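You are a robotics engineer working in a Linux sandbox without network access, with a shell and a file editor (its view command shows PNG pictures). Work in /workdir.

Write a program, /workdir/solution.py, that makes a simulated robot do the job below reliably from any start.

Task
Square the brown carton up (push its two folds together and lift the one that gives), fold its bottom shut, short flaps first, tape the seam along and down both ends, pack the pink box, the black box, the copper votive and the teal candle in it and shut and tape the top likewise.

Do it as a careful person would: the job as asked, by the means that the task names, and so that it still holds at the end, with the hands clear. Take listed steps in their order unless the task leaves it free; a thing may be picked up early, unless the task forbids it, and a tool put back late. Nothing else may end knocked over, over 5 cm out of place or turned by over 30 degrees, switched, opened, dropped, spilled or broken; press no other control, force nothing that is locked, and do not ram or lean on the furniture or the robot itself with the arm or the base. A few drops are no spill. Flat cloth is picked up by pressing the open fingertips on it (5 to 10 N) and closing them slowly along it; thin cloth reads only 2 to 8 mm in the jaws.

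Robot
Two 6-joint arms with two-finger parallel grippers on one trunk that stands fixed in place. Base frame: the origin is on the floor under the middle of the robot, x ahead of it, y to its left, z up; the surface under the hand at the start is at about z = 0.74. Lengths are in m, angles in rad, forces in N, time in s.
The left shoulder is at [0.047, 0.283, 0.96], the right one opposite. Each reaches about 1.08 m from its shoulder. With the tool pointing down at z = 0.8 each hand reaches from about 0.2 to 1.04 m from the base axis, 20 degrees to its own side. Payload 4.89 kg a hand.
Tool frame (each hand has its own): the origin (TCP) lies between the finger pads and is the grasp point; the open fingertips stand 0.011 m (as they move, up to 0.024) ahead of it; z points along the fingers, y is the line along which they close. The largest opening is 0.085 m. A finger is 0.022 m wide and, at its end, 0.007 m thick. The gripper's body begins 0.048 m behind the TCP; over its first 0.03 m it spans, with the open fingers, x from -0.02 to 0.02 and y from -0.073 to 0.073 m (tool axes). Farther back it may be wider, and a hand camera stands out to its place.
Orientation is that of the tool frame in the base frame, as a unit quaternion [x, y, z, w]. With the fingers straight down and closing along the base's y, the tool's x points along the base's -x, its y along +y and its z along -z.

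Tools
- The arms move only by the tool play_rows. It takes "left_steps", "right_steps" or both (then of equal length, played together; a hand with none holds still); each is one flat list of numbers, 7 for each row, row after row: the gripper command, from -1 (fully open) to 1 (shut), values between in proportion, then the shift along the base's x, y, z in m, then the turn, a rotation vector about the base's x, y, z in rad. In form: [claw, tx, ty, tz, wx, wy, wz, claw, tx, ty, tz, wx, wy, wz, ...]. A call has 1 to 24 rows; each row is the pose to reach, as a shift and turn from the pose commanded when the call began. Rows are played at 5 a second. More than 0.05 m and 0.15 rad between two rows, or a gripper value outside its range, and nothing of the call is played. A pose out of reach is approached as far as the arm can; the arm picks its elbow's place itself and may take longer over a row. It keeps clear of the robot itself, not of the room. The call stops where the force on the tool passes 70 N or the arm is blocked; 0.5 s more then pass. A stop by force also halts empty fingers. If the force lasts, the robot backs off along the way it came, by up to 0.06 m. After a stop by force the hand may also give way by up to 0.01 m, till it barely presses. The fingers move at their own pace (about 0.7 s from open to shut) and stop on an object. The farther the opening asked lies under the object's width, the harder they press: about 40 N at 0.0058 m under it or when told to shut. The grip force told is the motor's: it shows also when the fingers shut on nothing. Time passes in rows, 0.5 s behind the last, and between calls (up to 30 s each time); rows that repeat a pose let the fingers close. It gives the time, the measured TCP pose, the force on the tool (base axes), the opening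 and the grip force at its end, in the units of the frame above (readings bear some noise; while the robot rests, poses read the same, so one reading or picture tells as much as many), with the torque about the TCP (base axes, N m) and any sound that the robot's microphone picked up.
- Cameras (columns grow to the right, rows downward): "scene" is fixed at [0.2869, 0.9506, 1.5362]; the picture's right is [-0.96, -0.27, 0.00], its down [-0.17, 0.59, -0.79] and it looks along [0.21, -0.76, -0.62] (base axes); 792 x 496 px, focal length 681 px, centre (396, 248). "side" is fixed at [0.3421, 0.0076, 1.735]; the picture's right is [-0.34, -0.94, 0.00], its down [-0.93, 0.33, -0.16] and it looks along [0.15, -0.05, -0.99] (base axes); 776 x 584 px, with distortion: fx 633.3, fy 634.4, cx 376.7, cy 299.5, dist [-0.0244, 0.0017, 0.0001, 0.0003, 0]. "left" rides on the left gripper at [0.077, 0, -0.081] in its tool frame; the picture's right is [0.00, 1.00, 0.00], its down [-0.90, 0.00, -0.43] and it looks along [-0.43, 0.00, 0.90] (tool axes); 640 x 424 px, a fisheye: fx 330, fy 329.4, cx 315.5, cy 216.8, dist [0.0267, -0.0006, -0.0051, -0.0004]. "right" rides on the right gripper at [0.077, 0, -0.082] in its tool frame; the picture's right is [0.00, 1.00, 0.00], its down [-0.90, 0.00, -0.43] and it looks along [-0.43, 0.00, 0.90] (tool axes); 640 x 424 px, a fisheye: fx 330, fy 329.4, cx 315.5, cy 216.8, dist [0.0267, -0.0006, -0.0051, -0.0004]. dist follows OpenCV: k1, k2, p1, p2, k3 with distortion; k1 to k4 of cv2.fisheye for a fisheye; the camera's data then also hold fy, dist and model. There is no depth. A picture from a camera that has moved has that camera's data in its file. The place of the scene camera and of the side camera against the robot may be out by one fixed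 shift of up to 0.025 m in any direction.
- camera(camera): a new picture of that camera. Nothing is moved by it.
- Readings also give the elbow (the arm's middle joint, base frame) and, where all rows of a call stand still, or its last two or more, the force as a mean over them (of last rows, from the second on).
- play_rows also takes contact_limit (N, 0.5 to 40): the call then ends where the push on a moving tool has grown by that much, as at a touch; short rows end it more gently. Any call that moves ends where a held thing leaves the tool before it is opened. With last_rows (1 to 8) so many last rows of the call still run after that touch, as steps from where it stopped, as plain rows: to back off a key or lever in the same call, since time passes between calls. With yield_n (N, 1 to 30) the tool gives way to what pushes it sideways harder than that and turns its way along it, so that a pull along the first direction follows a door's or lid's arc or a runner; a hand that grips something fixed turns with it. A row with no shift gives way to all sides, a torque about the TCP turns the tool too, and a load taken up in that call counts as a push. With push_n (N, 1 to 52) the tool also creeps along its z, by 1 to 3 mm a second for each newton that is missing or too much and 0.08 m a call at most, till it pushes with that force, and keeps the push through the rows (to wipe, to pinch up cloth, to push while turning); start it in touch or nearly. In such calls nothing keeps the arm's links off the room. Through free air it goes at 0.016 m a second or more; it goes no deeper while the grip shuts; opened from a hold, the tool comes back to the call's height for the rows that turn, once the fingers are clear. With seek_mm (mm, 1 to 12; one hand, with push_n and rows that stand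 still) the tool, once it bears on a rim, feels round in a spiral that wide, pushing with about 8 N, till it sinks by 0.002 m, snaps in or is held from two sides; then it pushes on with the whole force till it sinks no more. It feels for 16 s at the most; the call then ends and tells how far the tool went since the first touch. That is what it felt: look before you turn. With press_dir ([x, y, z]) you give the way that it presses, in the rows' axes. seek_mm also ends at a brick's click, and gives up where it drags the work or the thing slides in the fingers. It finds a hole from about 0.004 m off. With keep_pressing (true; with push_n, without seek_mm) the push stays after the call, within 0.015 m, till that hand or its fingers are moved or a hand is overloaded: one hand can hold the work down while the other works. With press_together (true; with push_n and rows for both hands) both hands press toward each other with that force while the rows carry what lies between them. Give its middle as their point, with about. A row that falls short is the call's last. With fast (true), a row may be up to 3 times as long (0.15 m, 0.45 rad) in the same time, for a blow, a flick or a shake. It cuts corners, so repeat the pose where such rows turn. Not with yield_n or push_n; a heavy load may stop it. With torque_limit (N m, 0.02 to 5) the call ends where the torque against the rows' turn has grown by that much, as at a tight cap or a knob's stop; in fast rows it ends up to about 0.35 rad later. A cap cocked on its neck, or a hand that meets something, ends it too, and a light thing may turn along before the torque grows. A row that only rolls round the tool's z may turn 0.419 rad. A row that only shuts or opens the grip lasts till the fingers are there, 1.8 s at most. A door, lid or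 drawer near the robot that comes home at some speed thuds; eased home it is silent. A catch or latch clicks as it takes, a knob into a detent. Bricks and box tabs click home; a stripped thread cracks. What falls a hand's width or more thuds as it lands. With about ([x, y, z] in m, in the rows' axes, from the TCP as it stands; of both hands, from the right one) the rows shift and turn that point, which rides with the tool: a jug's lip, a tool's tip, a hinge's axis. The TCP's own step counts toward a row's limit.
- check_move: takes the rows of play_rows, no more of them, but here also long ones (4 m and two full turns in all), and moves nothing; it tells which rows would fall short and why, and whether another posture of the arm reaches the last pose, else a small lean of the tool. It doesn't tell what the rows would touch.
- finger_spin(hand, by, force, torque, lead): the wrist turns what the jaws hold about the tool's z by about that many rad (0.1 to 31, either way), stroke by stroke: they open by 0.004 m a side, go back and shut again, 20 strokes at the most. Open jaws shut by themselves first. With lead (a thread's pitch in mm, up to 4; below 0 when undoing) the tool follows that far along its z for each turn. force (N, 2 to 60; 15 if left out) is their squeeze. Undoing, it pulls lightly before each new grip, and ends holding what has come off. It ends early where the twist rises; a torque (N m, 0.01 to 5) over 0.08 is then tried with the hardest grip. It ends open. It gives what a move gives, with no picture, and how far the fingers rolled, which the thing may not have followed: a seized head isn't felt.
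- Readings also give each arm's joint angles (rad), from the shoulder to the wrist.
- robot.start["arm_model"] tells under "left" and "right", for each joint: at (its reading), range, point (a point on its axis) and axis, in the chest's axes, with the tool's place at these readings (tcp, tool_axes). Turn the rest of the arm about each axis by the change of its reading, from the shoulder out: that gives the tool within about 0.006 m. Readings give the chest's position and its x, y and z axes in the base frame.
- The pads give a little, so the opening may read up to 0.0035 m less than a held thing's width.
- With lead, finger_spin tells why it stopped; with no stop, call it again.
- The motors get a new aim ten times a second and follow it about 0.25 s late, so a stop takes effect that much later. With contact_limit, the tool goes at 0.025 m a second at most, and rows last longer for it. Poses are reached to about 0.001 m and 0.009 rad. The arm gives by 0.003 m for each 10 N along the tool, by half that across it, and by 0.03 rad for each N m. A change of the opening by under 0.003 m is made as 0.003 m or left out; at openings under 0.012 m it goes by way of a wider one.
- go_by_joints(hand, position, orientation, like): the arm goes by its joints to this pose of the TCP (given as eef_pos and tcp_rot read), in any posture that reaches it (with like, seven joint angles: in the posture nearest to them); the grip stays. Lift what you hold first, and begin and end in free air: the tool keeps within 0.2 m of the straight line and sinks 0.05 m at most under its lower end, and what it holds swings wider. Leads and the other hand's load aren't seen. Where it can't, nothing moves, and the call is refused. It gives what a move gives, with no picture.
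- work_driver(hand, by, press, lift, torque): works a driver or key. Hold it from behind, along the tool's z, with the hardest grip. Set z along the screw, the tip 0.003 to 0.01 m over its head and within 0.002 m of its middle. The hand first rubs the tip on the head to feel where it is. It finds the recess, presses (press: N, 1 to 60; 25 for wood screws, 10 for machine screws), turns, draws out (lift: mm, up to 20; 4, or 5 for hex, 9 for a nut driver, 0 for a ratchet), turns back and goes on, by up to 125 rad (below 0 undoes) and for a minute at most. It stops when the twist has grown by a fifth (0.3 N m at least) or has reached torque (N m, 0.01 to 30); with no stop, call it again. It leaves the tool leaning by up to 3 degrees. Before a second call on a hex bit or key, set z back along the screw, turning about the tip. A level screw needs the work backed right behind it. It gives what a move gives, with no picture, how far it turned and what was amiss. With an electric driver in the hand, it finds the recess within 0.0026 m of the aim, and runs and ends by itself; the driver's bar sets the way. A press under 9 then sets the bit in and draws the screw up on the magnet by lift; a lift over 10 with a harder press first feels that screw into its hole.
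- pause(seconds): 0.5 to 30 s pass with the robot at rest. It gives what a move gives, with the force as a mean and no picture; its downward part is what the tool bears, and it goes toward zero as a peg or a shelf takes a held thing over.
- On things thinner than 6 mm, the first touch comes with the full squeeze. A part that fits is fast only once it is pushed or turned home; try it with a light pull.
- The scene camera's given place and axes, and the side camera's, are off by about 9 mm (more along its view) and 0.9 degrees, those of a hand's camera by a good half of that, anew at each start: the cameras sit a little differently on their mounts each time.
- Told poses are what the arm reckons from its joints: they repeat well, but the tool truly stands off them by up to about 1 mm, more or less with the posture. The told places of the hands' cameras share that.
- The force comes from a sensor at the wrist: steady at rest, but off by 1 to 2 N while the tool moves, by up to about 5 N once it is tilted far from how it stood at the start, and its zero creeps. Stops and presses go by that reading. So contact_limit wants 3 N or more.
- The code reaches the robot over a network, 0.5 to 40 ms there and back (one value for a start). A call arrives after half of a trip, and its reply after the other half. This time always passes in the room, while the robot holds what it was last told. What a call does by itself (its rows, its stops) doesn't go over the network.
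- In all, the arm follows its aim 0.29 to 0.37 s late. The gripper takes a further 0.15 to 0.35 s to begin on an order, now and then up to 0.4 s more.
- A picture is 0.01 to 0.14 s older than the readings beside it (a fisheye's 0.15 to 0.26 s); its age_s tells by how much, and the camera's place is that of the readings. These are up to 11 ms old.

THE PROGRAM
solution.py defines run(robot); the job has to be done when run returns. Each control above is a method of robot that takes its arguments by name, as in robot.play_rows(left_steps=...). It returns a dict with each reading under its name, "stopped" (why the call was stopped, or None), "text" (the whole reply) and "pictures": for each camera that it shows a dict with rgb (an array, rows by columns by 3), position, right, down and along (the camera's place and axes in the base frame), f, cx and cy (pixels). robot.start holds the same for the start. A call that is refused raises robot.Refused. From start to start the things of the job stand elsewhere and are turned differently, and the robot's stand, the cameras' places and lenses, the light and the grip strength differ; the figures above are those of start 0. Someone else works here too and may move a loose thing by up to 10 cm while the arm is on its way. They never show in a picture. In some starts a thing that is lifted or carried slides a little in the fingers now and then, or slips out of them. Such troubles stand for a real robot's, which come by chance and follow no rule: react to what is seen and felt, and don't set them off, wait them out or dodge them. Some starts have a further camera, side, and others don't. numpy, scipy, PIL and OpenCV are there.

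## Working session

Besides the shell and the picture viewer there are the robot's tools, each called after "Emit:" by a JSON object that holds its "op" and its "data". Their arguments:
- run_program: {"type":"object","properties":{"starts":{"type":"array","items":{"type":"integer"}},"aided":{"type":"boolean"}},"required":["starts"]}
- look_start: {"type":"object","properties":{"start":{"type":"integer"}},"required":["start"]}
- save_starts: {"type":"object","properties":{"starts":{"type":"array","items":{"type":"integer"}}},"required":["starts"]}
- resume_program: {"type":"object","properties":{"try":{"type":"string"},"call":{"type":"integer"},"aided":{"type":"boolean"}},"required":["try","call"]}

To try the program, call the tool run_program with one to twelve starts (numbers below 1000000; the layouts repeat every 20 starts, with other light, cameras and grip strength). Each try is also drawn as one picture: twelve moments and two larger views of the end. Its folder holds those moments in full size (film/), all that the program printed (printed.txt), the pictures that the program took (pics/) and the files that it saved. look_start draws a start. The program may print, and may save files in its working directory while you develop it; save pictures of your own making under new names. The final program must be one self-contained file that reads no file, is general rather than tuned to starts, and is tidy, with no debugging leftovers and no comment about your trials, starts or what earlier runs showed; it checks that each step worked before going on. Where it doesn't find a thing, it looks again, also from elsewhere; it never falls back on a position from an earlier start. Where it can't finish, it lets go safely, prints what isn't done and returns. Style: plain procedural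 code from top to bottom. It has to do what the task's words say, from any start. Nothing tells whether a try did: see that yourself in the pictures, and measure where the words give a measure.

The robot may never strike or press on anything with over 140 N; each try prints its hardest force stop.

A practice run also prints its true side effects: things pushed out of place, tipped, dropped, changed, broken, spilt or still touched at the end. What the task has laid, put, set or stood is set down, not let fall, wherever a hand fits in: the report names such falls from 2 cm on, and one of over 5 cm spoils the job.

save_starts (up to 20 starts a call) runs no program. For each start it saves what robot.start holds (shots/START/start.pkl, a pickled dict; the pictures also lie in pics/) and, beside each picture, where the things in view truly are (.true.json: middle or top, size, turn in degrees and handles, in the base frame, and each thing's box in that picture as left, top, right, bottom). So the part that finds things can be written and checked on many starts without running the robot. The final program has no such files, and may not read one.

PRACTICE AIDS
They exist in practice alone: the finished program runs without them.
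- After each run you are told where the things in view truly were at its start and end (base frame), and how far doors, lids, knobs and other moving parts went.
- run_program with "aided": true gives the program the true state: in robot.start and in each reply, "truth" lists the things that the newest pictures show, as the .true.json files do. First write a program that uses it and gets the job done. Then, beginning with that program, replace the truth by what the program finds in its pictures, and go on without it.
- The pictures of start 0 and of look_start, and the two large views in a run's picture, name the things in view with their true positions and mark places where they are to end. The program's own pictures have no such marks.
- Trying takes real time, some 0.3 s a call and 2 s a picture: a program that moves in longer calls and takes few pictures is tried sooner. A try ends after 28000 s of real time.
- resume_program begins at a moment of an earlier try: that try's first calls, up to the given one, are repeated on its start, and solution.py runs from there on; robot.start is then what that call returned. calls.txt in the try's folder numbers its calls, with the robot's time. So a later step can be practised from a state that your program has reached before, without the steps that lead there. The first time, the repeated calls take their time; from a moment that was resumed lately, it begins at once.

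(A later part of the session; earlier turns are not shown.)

```bash
cd /workdir && cat src/p6_plan.py
```

```text
# ---------------------------------------------------------------- choosing where to work

def leg(left=None, right=None, gaps=(0, 0), load=None):
    """A stretch of work to be checked for room: each hand's poses and opening, and what the left hand carries.

    A left hand with no poses waits at AWAY."""
    poses = {hand: np.reshape(T, (-1, 4, 4)) for hand, T in zip(HANDS, (left, right)) if T is not None}
    return poses, dict(zip(HANDS, gaps)), {'left': load}


def least_room(frames, legs, blocks, least=None):
    """For each frame, the least room that the arms have on these legs; frames with none are not followed up."""
    least = np.full(len(frames), 0.04) if least is None else least.copy()
    for poses, gaps, loads in legs:
        alive = np.flatnonzero(least > 0)
        for part in np.array_split(alive, len(alive) // 400 + 1) if len(alive) else ():
            q = {hand: solve_joints(hand, frames[part, None] @ T) for hand, T in poses.items()}
            free = room({'left': solve_joints('left', AWAY), **q}, blocks, gaps, loads).min(1)
            for angles in q.values():
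                free[(np.abs(np.diff(angles, axis=1)) > 2.6).any((1, 2))] = -1
            least[part] = np.minimum(least[part], free)
    return least


def low_balls(legs, bulk):
    """Those balls, of the hands on these legs and of the carton's bulk, that come low enough to meet a good."""
    balls = np.concatenate([bulk] + [carried(T, hand_balls(gaps[hand])).reshape(-1, 4) for poses, gaps, _ in legs
                                     for hand, T in poses.items()])
    return balls[balls[:, 2] - balls[:, 3] < 0.085]


def goods_near(balls, margin):
    """For each good, whether it stands within this margin of balls[..., n, 4]."""
    return np.stack([ball_gap(balls, [W['blocks'][name]]) < margin for name in GOODS], -1)


def table_room(frames, x, y):
    """How far a rectangle of these half sizes stays inside the table's front and right edges."""
    corners = carried(inv(W['things']['table']) @ frames, np.c_[rectangle(-x, x, -y, y, 0), np.zeros(4)])
    return corners[..., :2].min((-1, -2))


def closing_legs(hinge, splay):
    short, straddle = short_flaps_path(hinge, splay), straddle_path(hinge)
    left, right = left_flap_path(hinge, splay), right_flap_path(hinge, splay)
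    return [leg(*zip(*short[:2], short[-1])), leg(short[-1][0], [straddle[0], straddle[-1]], (0, WIDE)),
            leg(left[:2] + left[-1:], straddle[-1], (0, WIDE)), leg(left[-1], right[:2] + right[-1:], (0, 0.06))]


def taping_legs(hinge):
    first = gun_approach(hinge)[2:] + [taping_pose(hinge, *at)
                                       for at in ((-0.135, -0.05, 15), (-0.122, -0.047, 15, 11), (-0.045, 0.012, -3))]
    second = [taping_pose(hinge, *at) for at in ((-0.04, 0.012, -5), (0.135, 0.01, -50), (0.124, -0.052, -50),
                                                 (0.124, -0.052, -50, -11), (0.125, -0.052, -35), (0.155, -0.046, -35))]
    return [leg(second, side_hold(hinge), (0.022, 0), gun_load(GUN_LEAN)),
            leg(first, right_flap_path(hinge, 0)[-1], (0.022, 0.06), gun_load(GUN_LEAN)),
            leg([truing_pose(hinge, gap) for gap in (0.07, 0)], right_flap_path(hinge, 0)[-1], (0.022, 0.06), gun_load(GUN_LEAN))]


def tumble_legs(spread):
    base = up(TABLE)
    paths = [inv(base) @ tumble_path(k, base, base, spread, 0.012)[0][::5] for k in (1, 0)]
    return [leg(*zip(up(0.06) @ path[0], *path), gaps=(0.06, 0.06)) for path in paths]


def packing_legs():
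    splays = [leg(*zip(*splay_path(UPRIGHT, out)[::6])) for out in (X, Y)]
    return splays + [leg(right=[up(h) @ packed_pose(name) @ good_grip(name) for h in (0, 0.2)], gaps=(0, 0.055))
                     for name in GOODS]


def stations():
    """The best places to fold, tape and pack the carton; each with the way to squeeze it and the low balls of that work."""
    spins = vec([turn(Z, yaw) for yaw in range(-8, 49, 4)])
    frames = np.concatenate([pose(place) @ spins for place in grid(0.54, 0.08, 0.2, 0.2, 0.01)])
    fixed = obstacles('carton', *GOODS)
    bulk = np.r_[box_balls(0.125, 0.1, 0.01, 0.26), box_balls(0.145, 0.12, 0.15, 0.19), box_balls(0.145, 0.09, 0.02, 0.2)]
    clear = np.concatenate([ball_gap(carried(part, bulk), fixed) for part in np.array_split(frames, 50)])
    least = np.minimum(table_room(frames, 0.115, 0.09), clear).clip(max=0.02)
    for hinge, spin in ((UPRIGHT, 0), (BOTTOM_UP, 0), (BOTTOM_UP, 4)):
        least = least_room(frames @ turn(Z, spin), taping_legs(hinge), obstacles('carton', 'gun', *GOODS), least)
    least = least_room(frames, closing_legs(UPRIGHT, 25) + closing_legs(BOTTOM_UP, 0) + packing_legs(), fixed, least)
    options = []
    for spread in (45, 32):
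        free = least_room(frames, tumble_legs(spread), fixed, least)
        merit = free + 2 * free.clip(max=0.008) + uniform_filter(free.clip(0).reshape(41, 41, -1), 5, mode='constant').ravel()
        balls = low_balls(tumble_legs(spread) + taping_legs(BOTTOM_UP), bulk)
        options += [(merit[i] - 0.006 * goods_near(carried(frames[i], balls), 0.012).sum(), frames[i], spread, balls)
                    for i in np.flatnonzero(free > 0)]
    best = []
    for _, frame, spread, balls in sorted(options, key=lambda option: -option[0]):
        if len(best) < 12 and not any(spread == other[1] and same_place(frame, other[0], 1.5) for other in best):
            best.append((frame, spread, carried(frame, balls)))
    return best


def upend_room(lying, station, slant, blocks):
    """The least room while the sleeve is taken from where it lies to the station, and the low balls of that."""
    frames = upend_frames(lying, station)
    pairs = [[frames[0] @ T for T in pinch_pair(slant, 0.085)]]
    pairs += [[frame @ T for T in pinch_pair(slant)] for frame in frames[:2] + frames[3::2] + frames[-1:]]
    legs = [leg(*zip(*pairs, [station @ T for T in pinch_pair(slant, 0.06)]), gaps=(0.046, 0.046))]
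    bulk = carried(vec(frames), box_balls(0.11, 0.085, 0.002, 0.26))
    free = min(least_room(np.eye(4)[None], legs, blocks)[0], ball_gap(bulk[1:], blocks).min())
    lowered = [({hand: up(-TABLE) @ T for hand, T in poses.items()}, gaps, loads) for poses, gaps, loads in legs]
    return free, low_balls(lowered, bulk[1:].reshape(-1, 4) - (0, 0, TABLE, 0)) + (0, 0, TABLE, 0)


def best_upending(lying, station, blocks):
    """That room and those balls for the best slant of the hands, and the slant."""
    return max(((*upend_room(lying, station, slant, blocks), slant) for slant in (45, 50, 56, 64)),
               key=lambda found: min(found[0], 0.02))


SQUARED = shift(0, -0.06, 0)


def choose_opening_place(flat, station, taken):
    """Where to square the flat carton up, as near as may be to where it lies.

    Also returns the goods in the way of that, and the low balls of that and of standing the carton on end."""
    frames = vec([pose(place) @ turn(Z, heading(flat) + spin) for place in grid(*flat[:2, 3], 0.16, 0.14, 0.02)
                  for spin in range(-32, 33, 8)])
    way, spin = norm(frames[:, :2, 3] - flat[:2, 3], axis=1), np.tile(np.abs(range(-32, 33, 8)), len(frames) // 9)
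    slid = way + spin > 1e-6
    fixed = obstacles('carton', *GOODS)
    sheet = vec([(x, y, 0.006, 0) for x in np.linspace(-0.131, 0.131, 10) for y in np.linspace(-0.185, 0.185, 14)])
    arcs = [squaring_pair(2, -0.006)] + [squaring_pair(angle, 0) for angle in (14, 45, 100)]
    legs = [leg(*zip(*arcs), gaps=(0.05, 0.05)), leg(right=pressing_path(), gaps=(0, 0.05))]
    least = np.where(slid, ball_gap(carried(frames, sheet), fixed) - 0.006, 1)
    least = least_room(frames, legs, fixed, np.minimum(least, table_room(frames, 0.07, 0.19)).clip(max=0.02))
    least[slid] = least_room(frames, [leg(*slide_pair(0.01))], fixed, least)[slid] - 0.006
    alive = np.flatnonzero(least > 0.002)
    near = goods_near(carried(frames[alive], low_balls(legs, sheet[:0])), 0.004)
    near[slid[alive]] |= goods_near(carried(frames[alive][slid[alive]], low_balls(legs, sheet)), 0.008)
    for share in (0.25, 0.5, 0.75):
        passing = vec([blend(flat, T, share) for T in frames[alive]]).reshape(-1, 4, 4)
        near |= goods_near(carried(passing, sheet), 0.0) & slid[alive, None]
    costs = slid[alive] + 8 * way[alive] + 0.02 * spin[alive] + 1.5 * (near & ~taken).sum(1) + 60 * (0.012 - least[alive]).clip(0)
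    options = []
    for k in np.argsort(costs):
        if options and costs[k] > min(option[0] for option in options):
            break
        frame = frames[alive[k]]
        free, balls = min((best_upending(frame @ SQUARED @ shift(0, aside, 0), station, fixed)[:2] for aside in (-0.018, 0.012)),
                          key=lambda found: found[0])
        if free > 0.002 and ball_gap(carried(blend(flat, frame, 0.5), sheet), fixed) > -0.002:
            more = goods_near(balls, 0.008) & ~near[k]
            options.append((costs[k] + 1.5 * (more & ~taken).sum() + 100 * max(0.015 - free, 0), frame, near[k],
                            np.r_[balls, carried(frame, low_balls(legs, sheet)), carried(blend(flat, frame, 0.5), sheet)]))
    if not options:
        raise Stuck('no place to square the carton up at')
    return min(options, key=lambda option: option[0])[1:]


def grasp_room(name, frames, hold, blocks, least=None):
    """The least room that the right hand has to come down to this hold on the good in each of these frames."""
    way = [shift(height * frames[0, 2, :3]) @ hold for height in (0, 0.03, 0.08, 0.2)]
    return least_room(frames, [leg(right=way, gaps=(0, GOODS[name][2] + 0.014))], blocks, least)


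def possible_grasps(name, odd):
    """The good's frame in all turns that look the same, and holds in that frame, each with its drawback."""
    (_, length, _, height), depth, thing = GOODS[name], SPOTS[name][2], W['things'][name]
    if tipped(thing):
        return thing[None], [(lying_grip(name, slant, side), 0.0003 * (45 - slant)) for slant in (45, 38, 0) for side in (1, -1)]
    oddities = itertools.product((0, -0.01, 0.01, -0.02, 0.02) if length else [0], (0, depth - 0.014), (0, -10, 10, -20))
    holds = [(shift(offset, 0, rise) @ turn(Y, tilt, (0, 0, height - depth)) @ good_grip(name),
              0.1 * abs(offset) + 0.15 * rise + 0.0001 * abs(tilt)) for offset, rise, tilt in oddities]
    return vec([thing @ turn(Z, spin) for spin in range(0, 360, 180 if length else 15)]), holds if odd else holds[:1]


def choose_grasp(name, odd=False, but=(), blocked=()):
    """How a good is best gripped: its frame, turned, the hand's pose in that frame, and the room there.

    An odd grip, which will not do for packing, may be off the middle, shallow and tilted, and may brush other goods;
    a good on its side has no other. Poses like those in which the hand was blocked are left out."""
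    frames, holds = possible_grasps(name, odd)
    options = []
    for hold, drawback in holds:
        free = grasp_room(name, frames, hold, obstacles(name, *but)) + (0.007 if odd else -tipped(frames[0]))
        free = grasp_room(name, frames, hold, obstacles(*GOODS, *but), free)
        for T in blocked:
            free[norm((frames @ hold - T) @ (0.075, 0, -0.1, 1), axis=1) < 0.015] = -1
        twist = np.nan_to_num(np.abs(solve_joints('right', frames @ hold)[:, 5]), nan=9)
        options += zip(np.minimum(free, 0.012) - 0.0005 * twist - drawback - (free < 0.002), frames, [hold] * len(frames), free)
    return max(options, key=lambda option: option[0])[1:]


def gun_room(frames, slant):
    """The room that the left hand has at this slant to take the gun up from each of these frames."""
    hand = gun_grip(slant)
    return least_room(frames, [leg([hand, hand @ up(-0.06), up(0.05) @ hand @ up(-0.06), up(0.17) @ hand], gaps=(0.06, 0))],
                      obstacles('gun'))


def gun_slant(gun):
    """The most slanting hand that reaches the gun's handle."""
    return max(range(GUN_LEAN, -5, -5), key=lambda slant: min(gun_room(gun[None], slant)[0], 0.01))


def choose_drag():
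    """The pose in which the shut left hand presses on the gun's hub, and the shortest way to where the handle can be gripped."""
    gun, blocks = W['things']['gun'], obstacles('gun')
    ways = grid(0, 0, 0.18, 0.18, 0.015) * (1, 1, 0)
    frames = vec([shift(way) @ gun for way in ways])
    free = np.maximum(gun_room(frames, 0), gun_room(frames, 10))
    free = np.min([free, table_room(frames, 0.06, 0.06), ball_gap(carried(frames, GUN_BALLS), blocks) + 0.01], 0)
    for share in (0.33, 0.67):
        free = np.minimum(free, ball_gap(carried(vec([shift(share * way) @ gun for way in ways]), GUN_BALLS), blocks) + 0.025)
    for way in sorted(ways[free > 0.015], key=norm)[:20]:
        hands = vec([tip(apply(gun, HUB), lean(tilt, way), turn(Z, spin)[:3, 0]) for tilt in (10, 25)
                     for spin in range(0, 360, 30)])
        ends = [np.eye(4), up(0.06), shift(way), up(0.06) @ shift(way)]
        rooms = np.min([least_room(end @ hands, [leg(np.eye(4))], blocks) for end in ends], 0)
        if rooms.max() > 0.005:
            return hands[rooms.argmax()], way
    raise Stuck('no room to take the tape gun')


def choose_laying(gun):
    """For the gun on its rim: how the hand holds its roll, the hand's pose when the gun is half over at a free spot, and that spot."""
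    hold, above, blocks = inv(gun) @ roll_grip(gun, 0), gun[2, :3], obstacles('gun')
    half_over = turn(np.cross(above, Z), 42, ROLL * (1, 1, 0) - ROLL_RADIUS * above) @ hold
    frames = vec([pose(place) @ turn(Z, spin) for place in grid(*gun[:2, 3], 0.24, 0.24, 0.03) for spin in range(0, 360, 20)])
    free = np.minimum(table_room(frames, 0.09, 0.09), ball_gap(carried(frames, GUN_BALLS), blocks) - 0.01).clip(max=0.02)
    ways = [up(0.18) @ half_over, half_over, shift(0.1 * above - 0.025 * Z) @ half_over]
    free = least_room(frames, [leg(ways, gaps=(0.075, 0))], blocks, np.minimum(free, gun_room(frames, 10)))
    if free.max() <= 0:
        raise Stuck('no room to lay the tape gun flat')
    spot = frames[np.argmax(free - 0.02 * norm(frames[:, :3, 3] - gun[:3, 3], axis=1) - (free <= 0))]
    return hold, spot @ ways, spot


def open_carton(station):
    """The room that the carton takes while it is packed."""
    return hull(station, np.concatenate(carton_shape(UPRIGHT, 0, *[-25] * 4)) * (1.06, 1.08, 1))


def choose_parking(name):
    """A spot for a good that is out of the way of all the work, and where it can be set down and gripped again; or None.

    A good on its side is to stand there or, if the hold does not allow that, to lie so that a better hold does."""
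    _, length, width, height = GOODS[name]
    frames = vec([pose(place) @ turn(Z, spin) for place in table_places(0.015) for spin in range(0, 360, 30)])
    half, radius = max(length - width, 0) / 2, width * (0.65 if length else 0.5)
    ends = carried(frames, vec((half, 0, 0.01, radius), (-half, 0, 0.01, radius)))
    local = apply(inv(W['things']['table']), frames[:, :3, 3])
    least = np.min([ball_gap(ends, obstacles(name)) - 0.015, local[:, :2].min(1) - 0.035, 0.56 - local[:, 0]], 0).clip(max=0.012)
    hold, again = W['held'][2] if 'right' in W['load'] else choose_grasp(name, True)[1], good_grip(name)
    if hold[2, 2] > -0.5:
        frames, again = frames @ on_side(name), lying_grip(name, 45, 1)
    least = grasp_room(name, frames, again, obstacles(name) + [open_carton(W['station'])], least)
    least = grasp_room(name, frames, hold, obstacles(name), least)
    earlier = [other for other in list(GOODS)[:list(GOODS).index(name)] if other in W['blocks']]
    work = np.concatenate([W['work']] + [carried(np.matmul(*choose_grasp(other, True, ['carton', name])[:2]),
                                                 hand_balls(GOODS[other][2] + 0.014))
                                         for other in earlier])
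    spread = work[:, 3] ** 2 - (work[:, 2] - TABLE - height - 0.01).clip(0) ** 2
    work = np.c_[work[:, :2], np.full(len(work), TABLE + 0.01), np.sqrt(spread.clip(0))][spread >= 0]
    for part in np.array_split(np.flatnonzero(least > 0), 20):
        least[part] = np.minimum(least[part], pair_gap(ends[part], work[None]) - 0.01)
    if least.max() <= 0.002:
        return None
    distance = norm(frames[:, :3, 3] - W['things'][name][:3, 3], axis=1)
    return frames[np.argmax(np.where(least > 0.002, least - 0.01 * distance, -1))]


def in_the_way(work, margin):
    """For each good, whether it is this near the work's balls or has too little room to be gripped beside the open carton."""
    carton, W['blocks']['carton'] = W['blocks']['carton'], open_carton(W['station'])
    cramped = [choose_grasp(name, but=GOODS)[2] < margin * 0.4 for name in GOODS]
    W['blocks']['carton'] = carton
    return goods_near(work, margin) | cramped


def plan_parking(wanted, urgent):
    """Spots for as many of the wanted goods as can be moved, in the order of moving; each is noted as standing there."""
    waiting, moves = [name for name, flag in zip(GOODS, wanted) if flag], []
    while waiting:
        rooms = {name: choose_grasp(name, True)[2] for name in waiting}
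        name = max(waiting, key=lambda name: rooms[name] + (rooms[name] > 0.012 and urgent[list(GOODS).index(name)]))
        waiting.remove(name)
        spot = choose_parking(name) if rooms[name] > 0.002 else None
        if spot is not None:
            moves.append((name, spot))
            place_thing(name, spot)
    return moves


def plan_clearing(upending):
    """The goods to put aside for the work at the station, with their spots; and whether that leaves none in the way."""
    W['work'] = W['work at the station']
    if upending:
        W['work'] = np.r_[W['work'], best_upending(W['things']['carton'], W['station'], obstacles('carton', *GOODS))[1]]
    things, blocks = dict(W['things']), dict(W['blocks'])
    moves = plan_parking(in_the_way(W['work'], 0.005), goods_near(W['work'], 0.005))
    clear = not goods_near(W['work'], 0).any()
    W.update(things=things, blocks=blocks)
    return moves, clear


def plan_work():
    """Choose the station. Returns where to square the carton up, and the goods to put aside first with their spots."""
    things, blocks = W['things'], W['blocks']
    for W['station'], W['spread'], work in stations():
        W.update({'things': dict(things), 'blocks': dict(blocks), 'work at the station': work})
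        try:
            place, near, more = choose_opening_place(things['flat'], W['station'], in_the_way(work, 0.012))
            W['work'] = np.r_[work, more]
            moves = plan_parking(in_the_way(work, 0.012) | near | goods_near(more, 0.008), near)
            place_carton('lying', place @ SQUARED)
            if all(name in dict(moves) for name, flag in zip(GOODS, near) if flag) and plan_clearing(True)[1]:
                return place, moves
        except Stuck:
            continue
        finally:
            W.update(things=things, blocks=blocks)
    raise Stuck('no place to work at')
```

```bash
cd /workdir && cat src/p0_base.py; cat src/p4_moves.py
```

```text
"""Set up a flat carton, tape its bottom, pack four goods in it and tape its top, with two arms."""
import itertools

import cv2
import numpy as np
from scipy.ndimage import uniform_filter
from scipy.optimize import least_squares
from scipy.spatial import ConvexHull
from scipy.spatial.transform import Rotation

X, Y, Z = np.eye(3)
HANDS = ('left', 'right')
SIDE = {'left': 1, 'right': -1}
WIDE = 0.085
TABLE = 0.74

# What the program knows: the last readings, what it has commanded, and where things are.
W = {}


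class Stuck(Exception):
    """A step did not work and cannot be made good."""


# ---------------------------------------------------------------- poses

inv = np.linalg.inv
norm = np.linalg.norm


def vec(*values):
    return np.array(values[0] if len(values) == 1 else values, float)


def unit(v):
    return vec(v) / np.maximum(norm(v, axis=-1, keepdims=True), 1e-12)


def sin(degrees):
    return np.sin(np.radians(degrees))


def cos(degrees):
    return np.cos(np.radians(degrees))


def pose(place, axes=np.eye(3)):
    T = np.eye(4)
    T[:3, :3], T[:3, 3] = axes, place
    return T


def shift(*way):
    return pose(vec(*way))


def up(height):
    return shift(0, 0, height)


def turn(axis, degrees, point=(0, 0, 0)):
    R = Rotation.from_rotvec(unit(axis) * np.radians(degrees)).as_matrix()
    return pose(vec(point) - R @ vec(point), R)


def flat_pose(x, y, yaw):
    """A frame on the table top."""
    return shift(x, y, TABLE) @ turn(Z, yaw)


def heading(T):
    return np.degrees(np.arctan2(T[1, 0], T[0, 0]))


def wrap(degrees, period=360):
    return (degrees + period / 2) % period - period / 2


def apply(T, points):
    return vec(points) @ T[:3, :3].T + T[:3, 3]


def tool(place, z, x):
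    z = unit(z)
    x = unit(x - z * (x @ z))
    return pose(place, np.c_[x, np.cross(z, x), z])


def tip_ahead(opening):
    """How far the fingertips stand ahead of the TCP."""
    return np.sqrt(0.057 ** 2 - (opening / 2 - 0.005) ** 2) - 0.0325


def tip(place, z, x, opening=0.0):
    """The tool pose that has the middle between the fingertips at this place."""
    return tool(vec(place) - unit(z) * tip_ahead(opening), z, x)


def lean(degrees, toward):
    """The way the fingers point when the hand leans over from the vertical."""
    return -Z * cos(degrees) - unit(toward) * sin(degrees)


def between(T0, T1):
    return T1[:3, 3] - T0[:3, 3], Rotation.from_matrix(T1[:3, :3] @ T0[:3, :3].T).as_rotvec()


def blend(T0, T1, share):
    way, spin = between(T0, T1)
    return pose(T0[:3, 3] + share * way, Rotation.from_rotvec(share * spin).as_matrix() @ T0[:3, :3])


# ---------------------------------------------------------------- talking to the robot

def note(reply, settle=()):
    """Keep the readings; for the hands in settle, further moves count from where they truly are."""
    if 'left_eef_pos' in reply:
        W['reply'] = {key: value for key, value in reply.items() if key != 'pictures'}
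        for hand in HANDS:
            W['at'][hand] = pose(reply[hand + '_eef_pos'], Rotation.from_quat(reply[hand + '_tcp_rot']).as_matrix())
            if hand in settle:
                W['aim'][hand] = W['at'][hand]


def force(hand):
    return vec(W['reply'][hand + '_contact_force'])


def opening(hand):
    return W['reply'][hand + '_opening']


def grip_force(hand):
    return W['reply'][hand + '_finger_force']


def gripping(hand):
    return grip_force(hand) > 2 and opening(hand) > 0.0008


def heard(sound):
    return ' '.join(W['heard']).count(sound)


def play(rows, **options):
    """Play one pose a row for each hand given. Returns why the robot stopped, or None."""
    total = len(next(iter(rows.values())))
    done = 0
    while done < total:
        count = int(np.ceil((total - done) / np.ceil((total - done) / 24)))
        steps = {}
        for hand, poses in rows.items():
            claw = float(np.clip(1 - 2 * W['grip'][hand] / WIDE, -1, 1))
            steps[hand + '_steps'] = [float(value) for T in poses[done:done + count]
                                      for value in (claw, *np.concatenate(between(W['aim'][hand], T)))]
        reply = W['robot'].play_rows(**steps, **options)
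        done += count
        W['aim'].update({hand: poses[done - 1] for hand, poses in rows.items()})
        stop = reply['stopped'] or ('out of reach' if 'hand out of reach' in reply['text'] else None)
        note(reply, HANDS if reply['stopped'] else rows if stop else ())
        W['heard'] += [line for line in reply['text'].split('\n') if line.startswith('heard')]
        for hand in W['load']:
            W['lost'] = W['at'][hand] if gripping(hand) or stop else W['lost']
        if stop and 'held thing left' in stop and all(gripping(hand) for hand in W['load'] if hand in stop.split(':')[0]):
            row = done - count + int(stop.split()[3]) - 1
            return move(**{hand: poses[row:] for hand, poses in rows.items()}, step=0.049, **options)
        if stop:
            return stop
    return None


def move(left=None, right=None, step=0.04, hold=0, **options):
    """Go straight from pose to pose, both hands in step. Returns why the robot stopped, or None."""
    paths = {hand: [path] if np.ndim(path) == 2 else list(path)
             for hand, path in zip(HANDS, (left, right)) if path is not None}
    length = max(map(len, paths.values()))
    paths = {hand: [W['aim'][hand]] + path + path[-1:] * (length - len(path)) for hand, path in paths.items()}
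    rows = {hand: [] for hand in paths}
    for i in range(length):
        legs = [between(path[i], path[i + 1]) for path in paths.values()]
        count = int(max(max(norm(way) / step, norm(spin) / 0.145) for way, spin in legs) - 1e-6) + 1
        for hand, path in paths.items():
            rows[hand] += [blend(path[i], path[i + 1], (k + 1) / count) for k in range(count)]
    return play({hand: poses + poses[-1:] * hold for hand, poses in rows.items()}, **options)


def must(stop, doing):
    if stop:
        raise Stuck('%s: %s' % (doing, stop))


def grip(hold=3, **openings):
    W['grip'].update(openings)
    return move(**{hand: W['aim'][hand] for hand in openings}, hold=hold)


# ---------------------------------------------------------------- the hands' paths, in the carton's own frame
# x runs along the seam, y to the left and z up from the table. A path is a list of (left, right) tool poses.

AWAY = tool((0.5, 0.55, 1.22), -Z, -X)
ROLLER, HUB = vec(0.1415, -0.0505, 0), vec(0.03, 0.005, 0.056)
GUN_LEAN, GUN_SAG = 25, 41
GUN_BALLS = vec([(0.1415, -0.0505, z, 0.016) for z in (-0.015, 0.015)] + [(0.1, -0.03, 0, 0.03), (0.038, 0.009, 0, 0.06)]
                + [(x, -0.018, 0, 0.017) for x in (-0.145, -0.12, -0.095)])
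GUN_BALLS[:, 2] += 0.029
SPOTS = {'pink box': (0.036, 0.029, 0.028, 4), 'black box': (-0.036, -0.031, 0.025, 4),
         'copper votive': (0.038, -0.048, 0.026, 10), 'teal candle': (-0.038, 0.046, 0.024, 10)}


def touching(point, normal, z, x, gap=0.0):
    """The pose in which the shut fingertips, or with a gap the one on the normal's side, touch a face at this point."""
    axes = tool(point, z, x)[:3, :3]
    thick = 0.0035 if gap else 0.007
    return tip(point + normal * (0.011 * abs(normal @ axes[:, 0]) + thick * abs(normal @ axes[:, 1])), z, x, gap)


def on_flap(out, hinge, bend, radius, face=1):
    """A point on the outer (or inner) face of the flap on that side, and the face's normal."""
    half, height = (LONG, hinge - 0.0035) if out[0] else (SHORT, hinge)
    normal = face * (out * cos(bend) + Z * sin(bend))
    return out * (half - radius * sin(bend)) + Z * (height + radius * cos(bend)) + 0.0018 * normal, normal


def slide_pair(height):
    """Both hands, shut, over the flat carton's walls."""
    return [tip((0, side * 0.1, height), lean(10, side * Y), -X) for side in (1, -1)]


def at_fold(side, y, z, tilt):
    return tool((0, y, z), lean(tilt, side * Y), Y) @ shift(side * 0.011, 0, -tip_ahead(0.05))


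def squaring_pair(angle, squeeze):
    """Both hands at the flat carton's folds when its short walls stand at this angle, pushed together by so much."""
    left = vec(0.185 - 0.16 * (1 - cos(min(angle, 90))), 0.0033)
    foot = left - (0.21, 0)
    right = foot + 0.16 * vec(-cos(angle), sin(angle))
    inward = squeeze * unit(left - right)
    sink, tilt = np.interp(angle, (30, 45), (0, 0.011)), np.interp(angle, (45, 100), (6, 30))
    right += sink * (vec(sin(6), -1) if angle < 84 else vec(cos(angle), -sin(angle)))
    return [at_fold(1, left[0] - inward[0], left[1] + 0.022 * (sin(tilt) - sin(6)), tilt), at_fold(-1, *(right + inward), 6)]


def pressing_path():
    """The right hand goes from the raised fold over the top wall, and down with it."""
    return [at_fold(-1, y, z, 6) for y, z in ((-0.135, 0.148), (-0.1, 0.146), (-0.06, 0.13), (-0.046, 0.112))]


def pinch_pair(slant, back=0.0, shear=0):
    """Both hands on the short bottom flaps of the sleeve, or so far short of them."""
    aside = -(0.015 + back * cos(slant)) * np.tan(np.radians(shear))
    return [tool((side * LONG + aside, 0, 0.2435), (0, cos(slant), -sin(slant)), Z) @ up(-back) for side in (1, -1)]


def carry_frames(start, end, middle, height):
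    """Frames that lift the carton, turn it about its middle with that at this height, and set it down."""
    first, last = start @ shift(middle), end @ shift(middle)
    high = [up(TABLE + height - T[2, 3]) @ T for T in (first, last)]
    return [T @ shift(-vec(middle)) for T in [first] + [blend(*high, k) for k in np.linspace(0, 1, 9)] + [last]]


def upend_frames(lying, standing):
    return carry_frames(lying @ LYING, standing, (0, 0, 0.1315), 0.185)


def short_flaps_path(hinge, splay):
    """Both hands, shut, fold the short flaps against each other."""
    path = [[shift(0, 0.03, 0) @ touching(*on_flap(side * X, hinge, bend, radius), lean(tilt, side * X), Y)
             for side, tilt in ((1, min(30 + 0.3 * bend, 42)), (-1, 30))]
            for bend, radius in ((0, 0.061), (12, 0.061), (25, 0.061), (40, 0.061), (58, 0.056), (76, 0.049), (90, 0.042))]
    outside = [shift(side * (0.012 + FLAP * sin(splay)), 0, 0) @ T for side, T in zip((1, -1), path[0])]
    return [[up(0.05) @ T for T in outside], outside] + path


def straddle_path(hinge):
    """The open right hand folds the near flap again and comes down on both short flaps."""
    return [shift(0.046, -0.018, 0) @ touching(*on_flap(-X, hinge, bend, 0.061), lean(7, -Y), Y, WIDE)
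            for bend in (15, 30, 45, 60, 75, 94)]


def left_flap_path(hinge, splay):
    path = [shift(-0.045, 0, 0) @ touching(*on_flap(Y, hinge, bend, radius), lean(45, Y), Y)
            for bend, radius in ((0, 0.065), (15, 0.065), (30, 0.065), (45, 0.063), (60, 0.058), (75, 0.052), (90, 0.046))]
    outside = shift(0, 0.012 + FLAP * sin(splay), -0.005) @ path[0]
    return [shift(0, 0.01, 0.045) @ outside, outside] + path


def right_flap_path(hinge, splay):
    """The half-open right hand folds the right flap and comes down on both long flaps."""
    path = [shift(0.06, 0.0335, 0) @ touching(*on_flap(-Y, hinge, bend, 0.0485), lean(20, X), -X, 0.06)
            for bend in range(0, 91, 15)]
    outside = shift(0, -0.012 - FLAP * sin(splay), 0) @ path[0]
    return [up(0.06) @ outside, outside] + path


def side_hold(hinge):
    return tip((-0.02, -0.062, hinge), lean(42, (-0.35, -1, 0)), vec(-1, 0.35, 0))


def gun_grip(slant):
    """The left hand on the gun's handle, in the frame of the gun as it lies."""
    return tool((-0.052, -0.018, 0.029), lean(slant, -X), -X)


def roll_grip(gun, tilt):
    """The left hand on the roll of the gun that stands on its rim, leaning toward the hub's side."""
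    return tool(apply(gun, ROLL) + 0.03 * Z, lean(tilt, gun[:3, 2]), -gun[:3, 0] * (1, 1, 0))


def taping_pose(hinge, x, z, pitch, twist=0):
    """The left hand when the gun's roller is at x and so far over the hinges, with the gun pitched head forward.

    The hand is pitched on by twist about its grip, which presses the roller on an end wall."""
    axes = np.c_[(sin(pitch), 0, -cos(pitch)), (-cos(pitch), 0, -sin(pitch)), Y]
    hand = pose(vec(x, 0, hinge + z) - axes @ (ROLLER + 0.029 * Z), axes) @ gun_grip(GUN_LEAN)
    return turn(Y, -twist, hand[:3, 3]) @ hand


def truing_pose(hinge, gap):
    """The left hand when the side of the gun's head is at this distance from the carton's left wall."""
    return shift(0, SHORT + 0.031 + gap, 0) @ taping_pose(hinge, 0.01, -0.03, -5)


def gun_approach(hinge):
    """The gun's way from the left wall over the carton's corner to the near end, on which it hangs straight down."""
    start, end = up(0.09) @ truing_pose(hinge, 0.025), taping_pose(hinge, -0.145, 0.035, 3)
    return [blend(start, end, share) for share in (0, 0.35, 0.7, 1)] + [taping_pose(hinge, -0.145, 0, 10)]


def gun_load(*slants):
    return np.concatenate([carried(inv(gun_grip(slant)), GUN_BALLS) for slant in slants])


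def squeeze_pair(frame, point, gap, spread):
    """Both hands' fingertips at this distance from the long walls, either side of a point of the carton."""
    middle = apply(frame, point)
    return [tip(middle + side * (SHORT + 0.0018 + gap) * Y, (0.707 * cos(spread), -side * sin(spread), -0.707 * cos(spread)),
                side * Y * (1 if spread < 40 else -1), 0.06) @ shift(0.011 if spread < 40 else -0.011, 0, 0) for side in (1, -1)]


# The taped carton's frame as it stands bottom up, lies on its end and stands upright, and where it is squeezed.
TUMBLES = [np.eye(4), shift(-0.093, 0, 0.1088) @ turn(Y, 90), shift(0, 0, 0.186) @ turn(Y, 180)]
SQUEEZED = [(0, 0, 0.13), (0, 0, 0.12)]


def tumble_path(k, start, end, spread, gap):
    """Both hands' poses through the k-th quarter turn, from carton frame start to end, and the carton's frames."""
    frames = carry_frames(start @ TUMBLES[k], end @ TUMBLES[k + 1], (0, 0, 0.093), 0.165)
    grips = [inv(TUMBLES[k]) @ T for T in squeeze_pair(TUMBLES[k], SQUEEZED[k], gap, spread)]
    return [[frame @ T for T in grips] for frame in frames], frames


def splay_path(hinge, out):
    """Both hands, shut, bend two opposite upper flaps outward."""
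    aside = np.cross(Z, out) * (0.02 if out[0] else -0.03)
    path = [[shift(side * aside) @ touching(*on_flap(side * out, hinge, bend, 0.066, -1), lean(12, side * out), side * out)
             for side in (1, -1)] for bend in (0, -12, -24, -36, -48)]
    inside = [shift(-side * 0.02 * out) @ T for side, T in zip((1, -1), path[0])]
    return [[up(0.045) @ T for T in inside], inside] + path


def good_grip(name):
    """The right hand on a good, in the good's frame; it leans toward its camera, which is on the good's +x side."""
    _, _, width, height = GOODS[name]
    return tip((0, 0, height - SPOTS[name][2]), lean(SPOTS[name][3], X), X, width)


def lying_grip(name, slant, side):
    """The right hand across a round good on its side, leaning toward the good's top; its camera is on that side or the other."""
    return inv(on_side(name)) @ tool((0.011 * sin(slant), 0, GOODS[name][2] / 2 + 0.004), lean(slant, X), side * X)


def packed_pose(name):
    x, y = SPOTS[name][:2]
    return shift(x, y, 0.0075) @ turn(Z, -90 * np.sign(y))


def box_balls(x, y, z0, z1):
    """Small balls over the faces of a box."""
    cells = vec(list(itertools.product(range(5), range(4), range(5))))
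    cells = cells[((cells == 0) | (cells == (4, 3, 4))).any(1)]
    return np.c_[cells / (4, 3, 4) * (2 * x, 2 * y, z1 - z0) + (-x, -y, z0), np.full(len(cells), 0.004)]
```

```bash
cd /workdir && ls runs | tail -30; cat e_tip.py; cat lg | head -40
```

```text
074_start612
074_start613
074_start614
074_start615
075_start700
075_start701
075_start702
075_start703
075_start704
075_start705
075_start709
075_start710
075_start716
075_start717
075_start718
075_start719
076_start704
077_start704
078_start620
078_start626
078_start631
078_start634
079_start640
079_start641
079_start642
079_start643
079_start645
079_start647
079_start648
079_start653


DICE = np.random.default_rng()


def shift_good(name, frames, holds, targets, pick):
    global possible_grasps
    keep = possible_grasps
    possible_grasps = lambda n, odd: (frames, [(h, 0) for h in holds])
    try:
        ok = pick_up(name, True)
    finally:
        possible_grasps = keep
    if not ok:
        trace('EXP no grasp')
        return False
    body = carried(targets, vec((0, 0, 0.02, 0.03), (0, 0, 0.045, 0.03)))
    free = np.minimum(ball_gap(body, obstacles(name)), table_room(targets, 0.03, 0.03) - 0.04)
    free = grasp_room(name, targets, W['held'][2], obstacles(name), free)
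    good = np.flatnonzero(free > 0.008)
    if not len(good):
        trace('EXP no target')
        put_down()
        return False
    T = targets[pick(good)]
    trace('EXP lay', name, put_down(T), T, T[:3, 2])
    place_thing(name, T)
    return True


def topple(name):
    home = W['things'][name]
    targets = vec([pose(p) @ turn(Z, s) @ on_side(name) for p in grid(*home[:2, 3], 0.06, 0.06, 0.02) for s in range(0, 360, 15)])
    if shift_good(name, vec([home @ turn(Z, s) for s in range(0, 360, 15)]), [lying_grip(name, 45, s) for s in (1, -1)], targets, DICE.choice):
        def hard(good):
            fr = np.max([grasp_room(name, targets[good], lying_grip(name, a, s), obstacles(name)) for a in (45, 38) for s in (1, -1)], 0)
            trace('EXP hard', (fr < -0.01).sum(), len(good))
            return DICE.choice(good[fr < -0.01] if (fr < -0.01).any() else good)
        shift_good(name, W['things'][name][None], [lying_grip(name, 0, s) for s in (1, -1)], targets, hard)
    travel(right=up(0.15) @ W['aim']['right'])
    W['robot'].camera(camera='scene')
    place_thing(name, home)
    trace('EXP toppled', name)


_pack = pack


def pack(name):
    if not GOODS[name][1]:
        topple(name)
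    _pack(name)


_ready = ready_gun
STOOD = []


def ready_gun(hinge):
    ok = _ready(hinge)
    if hinge in STOOD or not ok:
        return ok
    STOOD.append(hinge)
    F = W['things']['carton']
    move(left=[F @ T for T in gun_approach(hinge)[::-1]], step=0.02)
    home = W['things']['gun']
    hand0 = W['aim']['left']
    gap = 0.018
    frames = vec([F @ shift(x, SHORT + 0.031 + g, 0) @ on_rim(p) @ gun_grip(GUN_LEAN) for g in (gap, 0.04, 0.018) for p in (-30, -38, -22) for x in (0.04, 0, 0.08, -0.04)])
    free = np.min([least_room(shift(w) @ frames, [leg(np.eye(4), gaps=(0.05, 0))], obstacles('carton')) for w in (0 * Z, 0.1 * Z, 0.07 * F[:3, 1])], 0)
    trace('EXP stand', gap, free)
    if free.max() < 0.005:
        return _ready(hinge)
    hand = frames[np.argmax(free > 0.005)]
    travel(left=up(0.1) @ shift(0.03 * F[:3, 1]) @ hand)
    move(left=up(0.03) @ hand, step=0.02, hold=2)
    move(left=up(-0.02) @ hand, contact_limit=4)
    grip(left=0.05)
    move(left=W['aim']['left'] @ up(-0.06), step=0.008)
    del W['load']['left']
    place_thing('gun', hand @ inv(gun_grip(GUN_LEAN)))
    W['things']['gun'] = home
    travel(left=up(0.1) @ hand0)
    del W['blocks']['gun']
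    W['robot'].camera(camera='scene')
    raise Stuck('EXP')


def first():
    for name in ('teal candle', 'copper votive'):
        topple(name)
        find_again(name)
    square_up()


STEPS[1] = ('square', first)
#!/usr/bin/env python3
"""lg RUN [FIRST [LAST]] [-q]: compact log"""
import sys,glob,re
a=[x for x in sys.argv[1:] if x[0]!='-']; q='-q' in sys.argv
d=sorted(glob.glob('/workdir/runs/'+a[0]))[-1]; lo=int(a[1]) if len(a)>1 else 0; hi=int(a[2]) if len(a)>2 else (lo if len(a)>1 else 99)
k=-1; out=[]; last={}; lt=None
for l in open(d+'/log.txt'):
    l=l.rstrip()
    m=re.search(r'===== (\d+)',l)
    if m: k=int(m[1])
    if not lo<=k<=hi or l.startswith(('    ~','  File "/nix')) or l.strip().startswith(('~','^')): continue
    l=re.sub(r'; the commanded pose.*| \(the readings.*','',l).replace('the force on the tool changed by as much as was asked','TOUCH').replace('stopped in row','@').replace(', ',',')
    l=re.sub(r'stops so far[^|]*\|?','',l); l=re.sub(r' +',' ',l)
    if ' . l[' in l:
        if q and '@' not in l and 'heard' not in l: continue
        for h in 'lr':
            m=re.search(h+r'\[([^]]*)\] F\[([^]]*)\] o(\d+)(g\d+)?',l); p=list(map(float,(m[1]+','+m[2]+','+m[3]).split(',')))
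            if h in last and max(abs(x-y) for x,y in zip(p,last[h]))<1.6: l=l.replace(m[0],'')
            else: last[h]=p; l=l.replace(m[0],'%s[%s] F%s o%s'%(h,m[1],','.join('%d'%round(x) for x in p[3:6]),m[3]+(m[4] or '')))
        out.append(re.sub(r' +',' ',l.replace(' . ',' '))[:200])
    elif ' pic ' in l:
        t=l.split('TRUE')[1] if 'TRUE' in l else ''
        t=re.sub(r' (bw|rw)=\d+| \w[tb]f=0(?= |$)','',t)
        if 'scene' in l:
            if t!=lt and out: out[-1]+=' >>'+t
        elif t!=lt or not q: out.append(' '.join(l.split()[:4])+(t if t!=lt else ''))
        lt=t
    elif 'gun off' in l: out[-1]+=' G'+re.sub(r'.*gun off|twist |lean |\[[^]]*\]$','',l)
    else: out.append(l[:200])
print('\n'.join(out))
```

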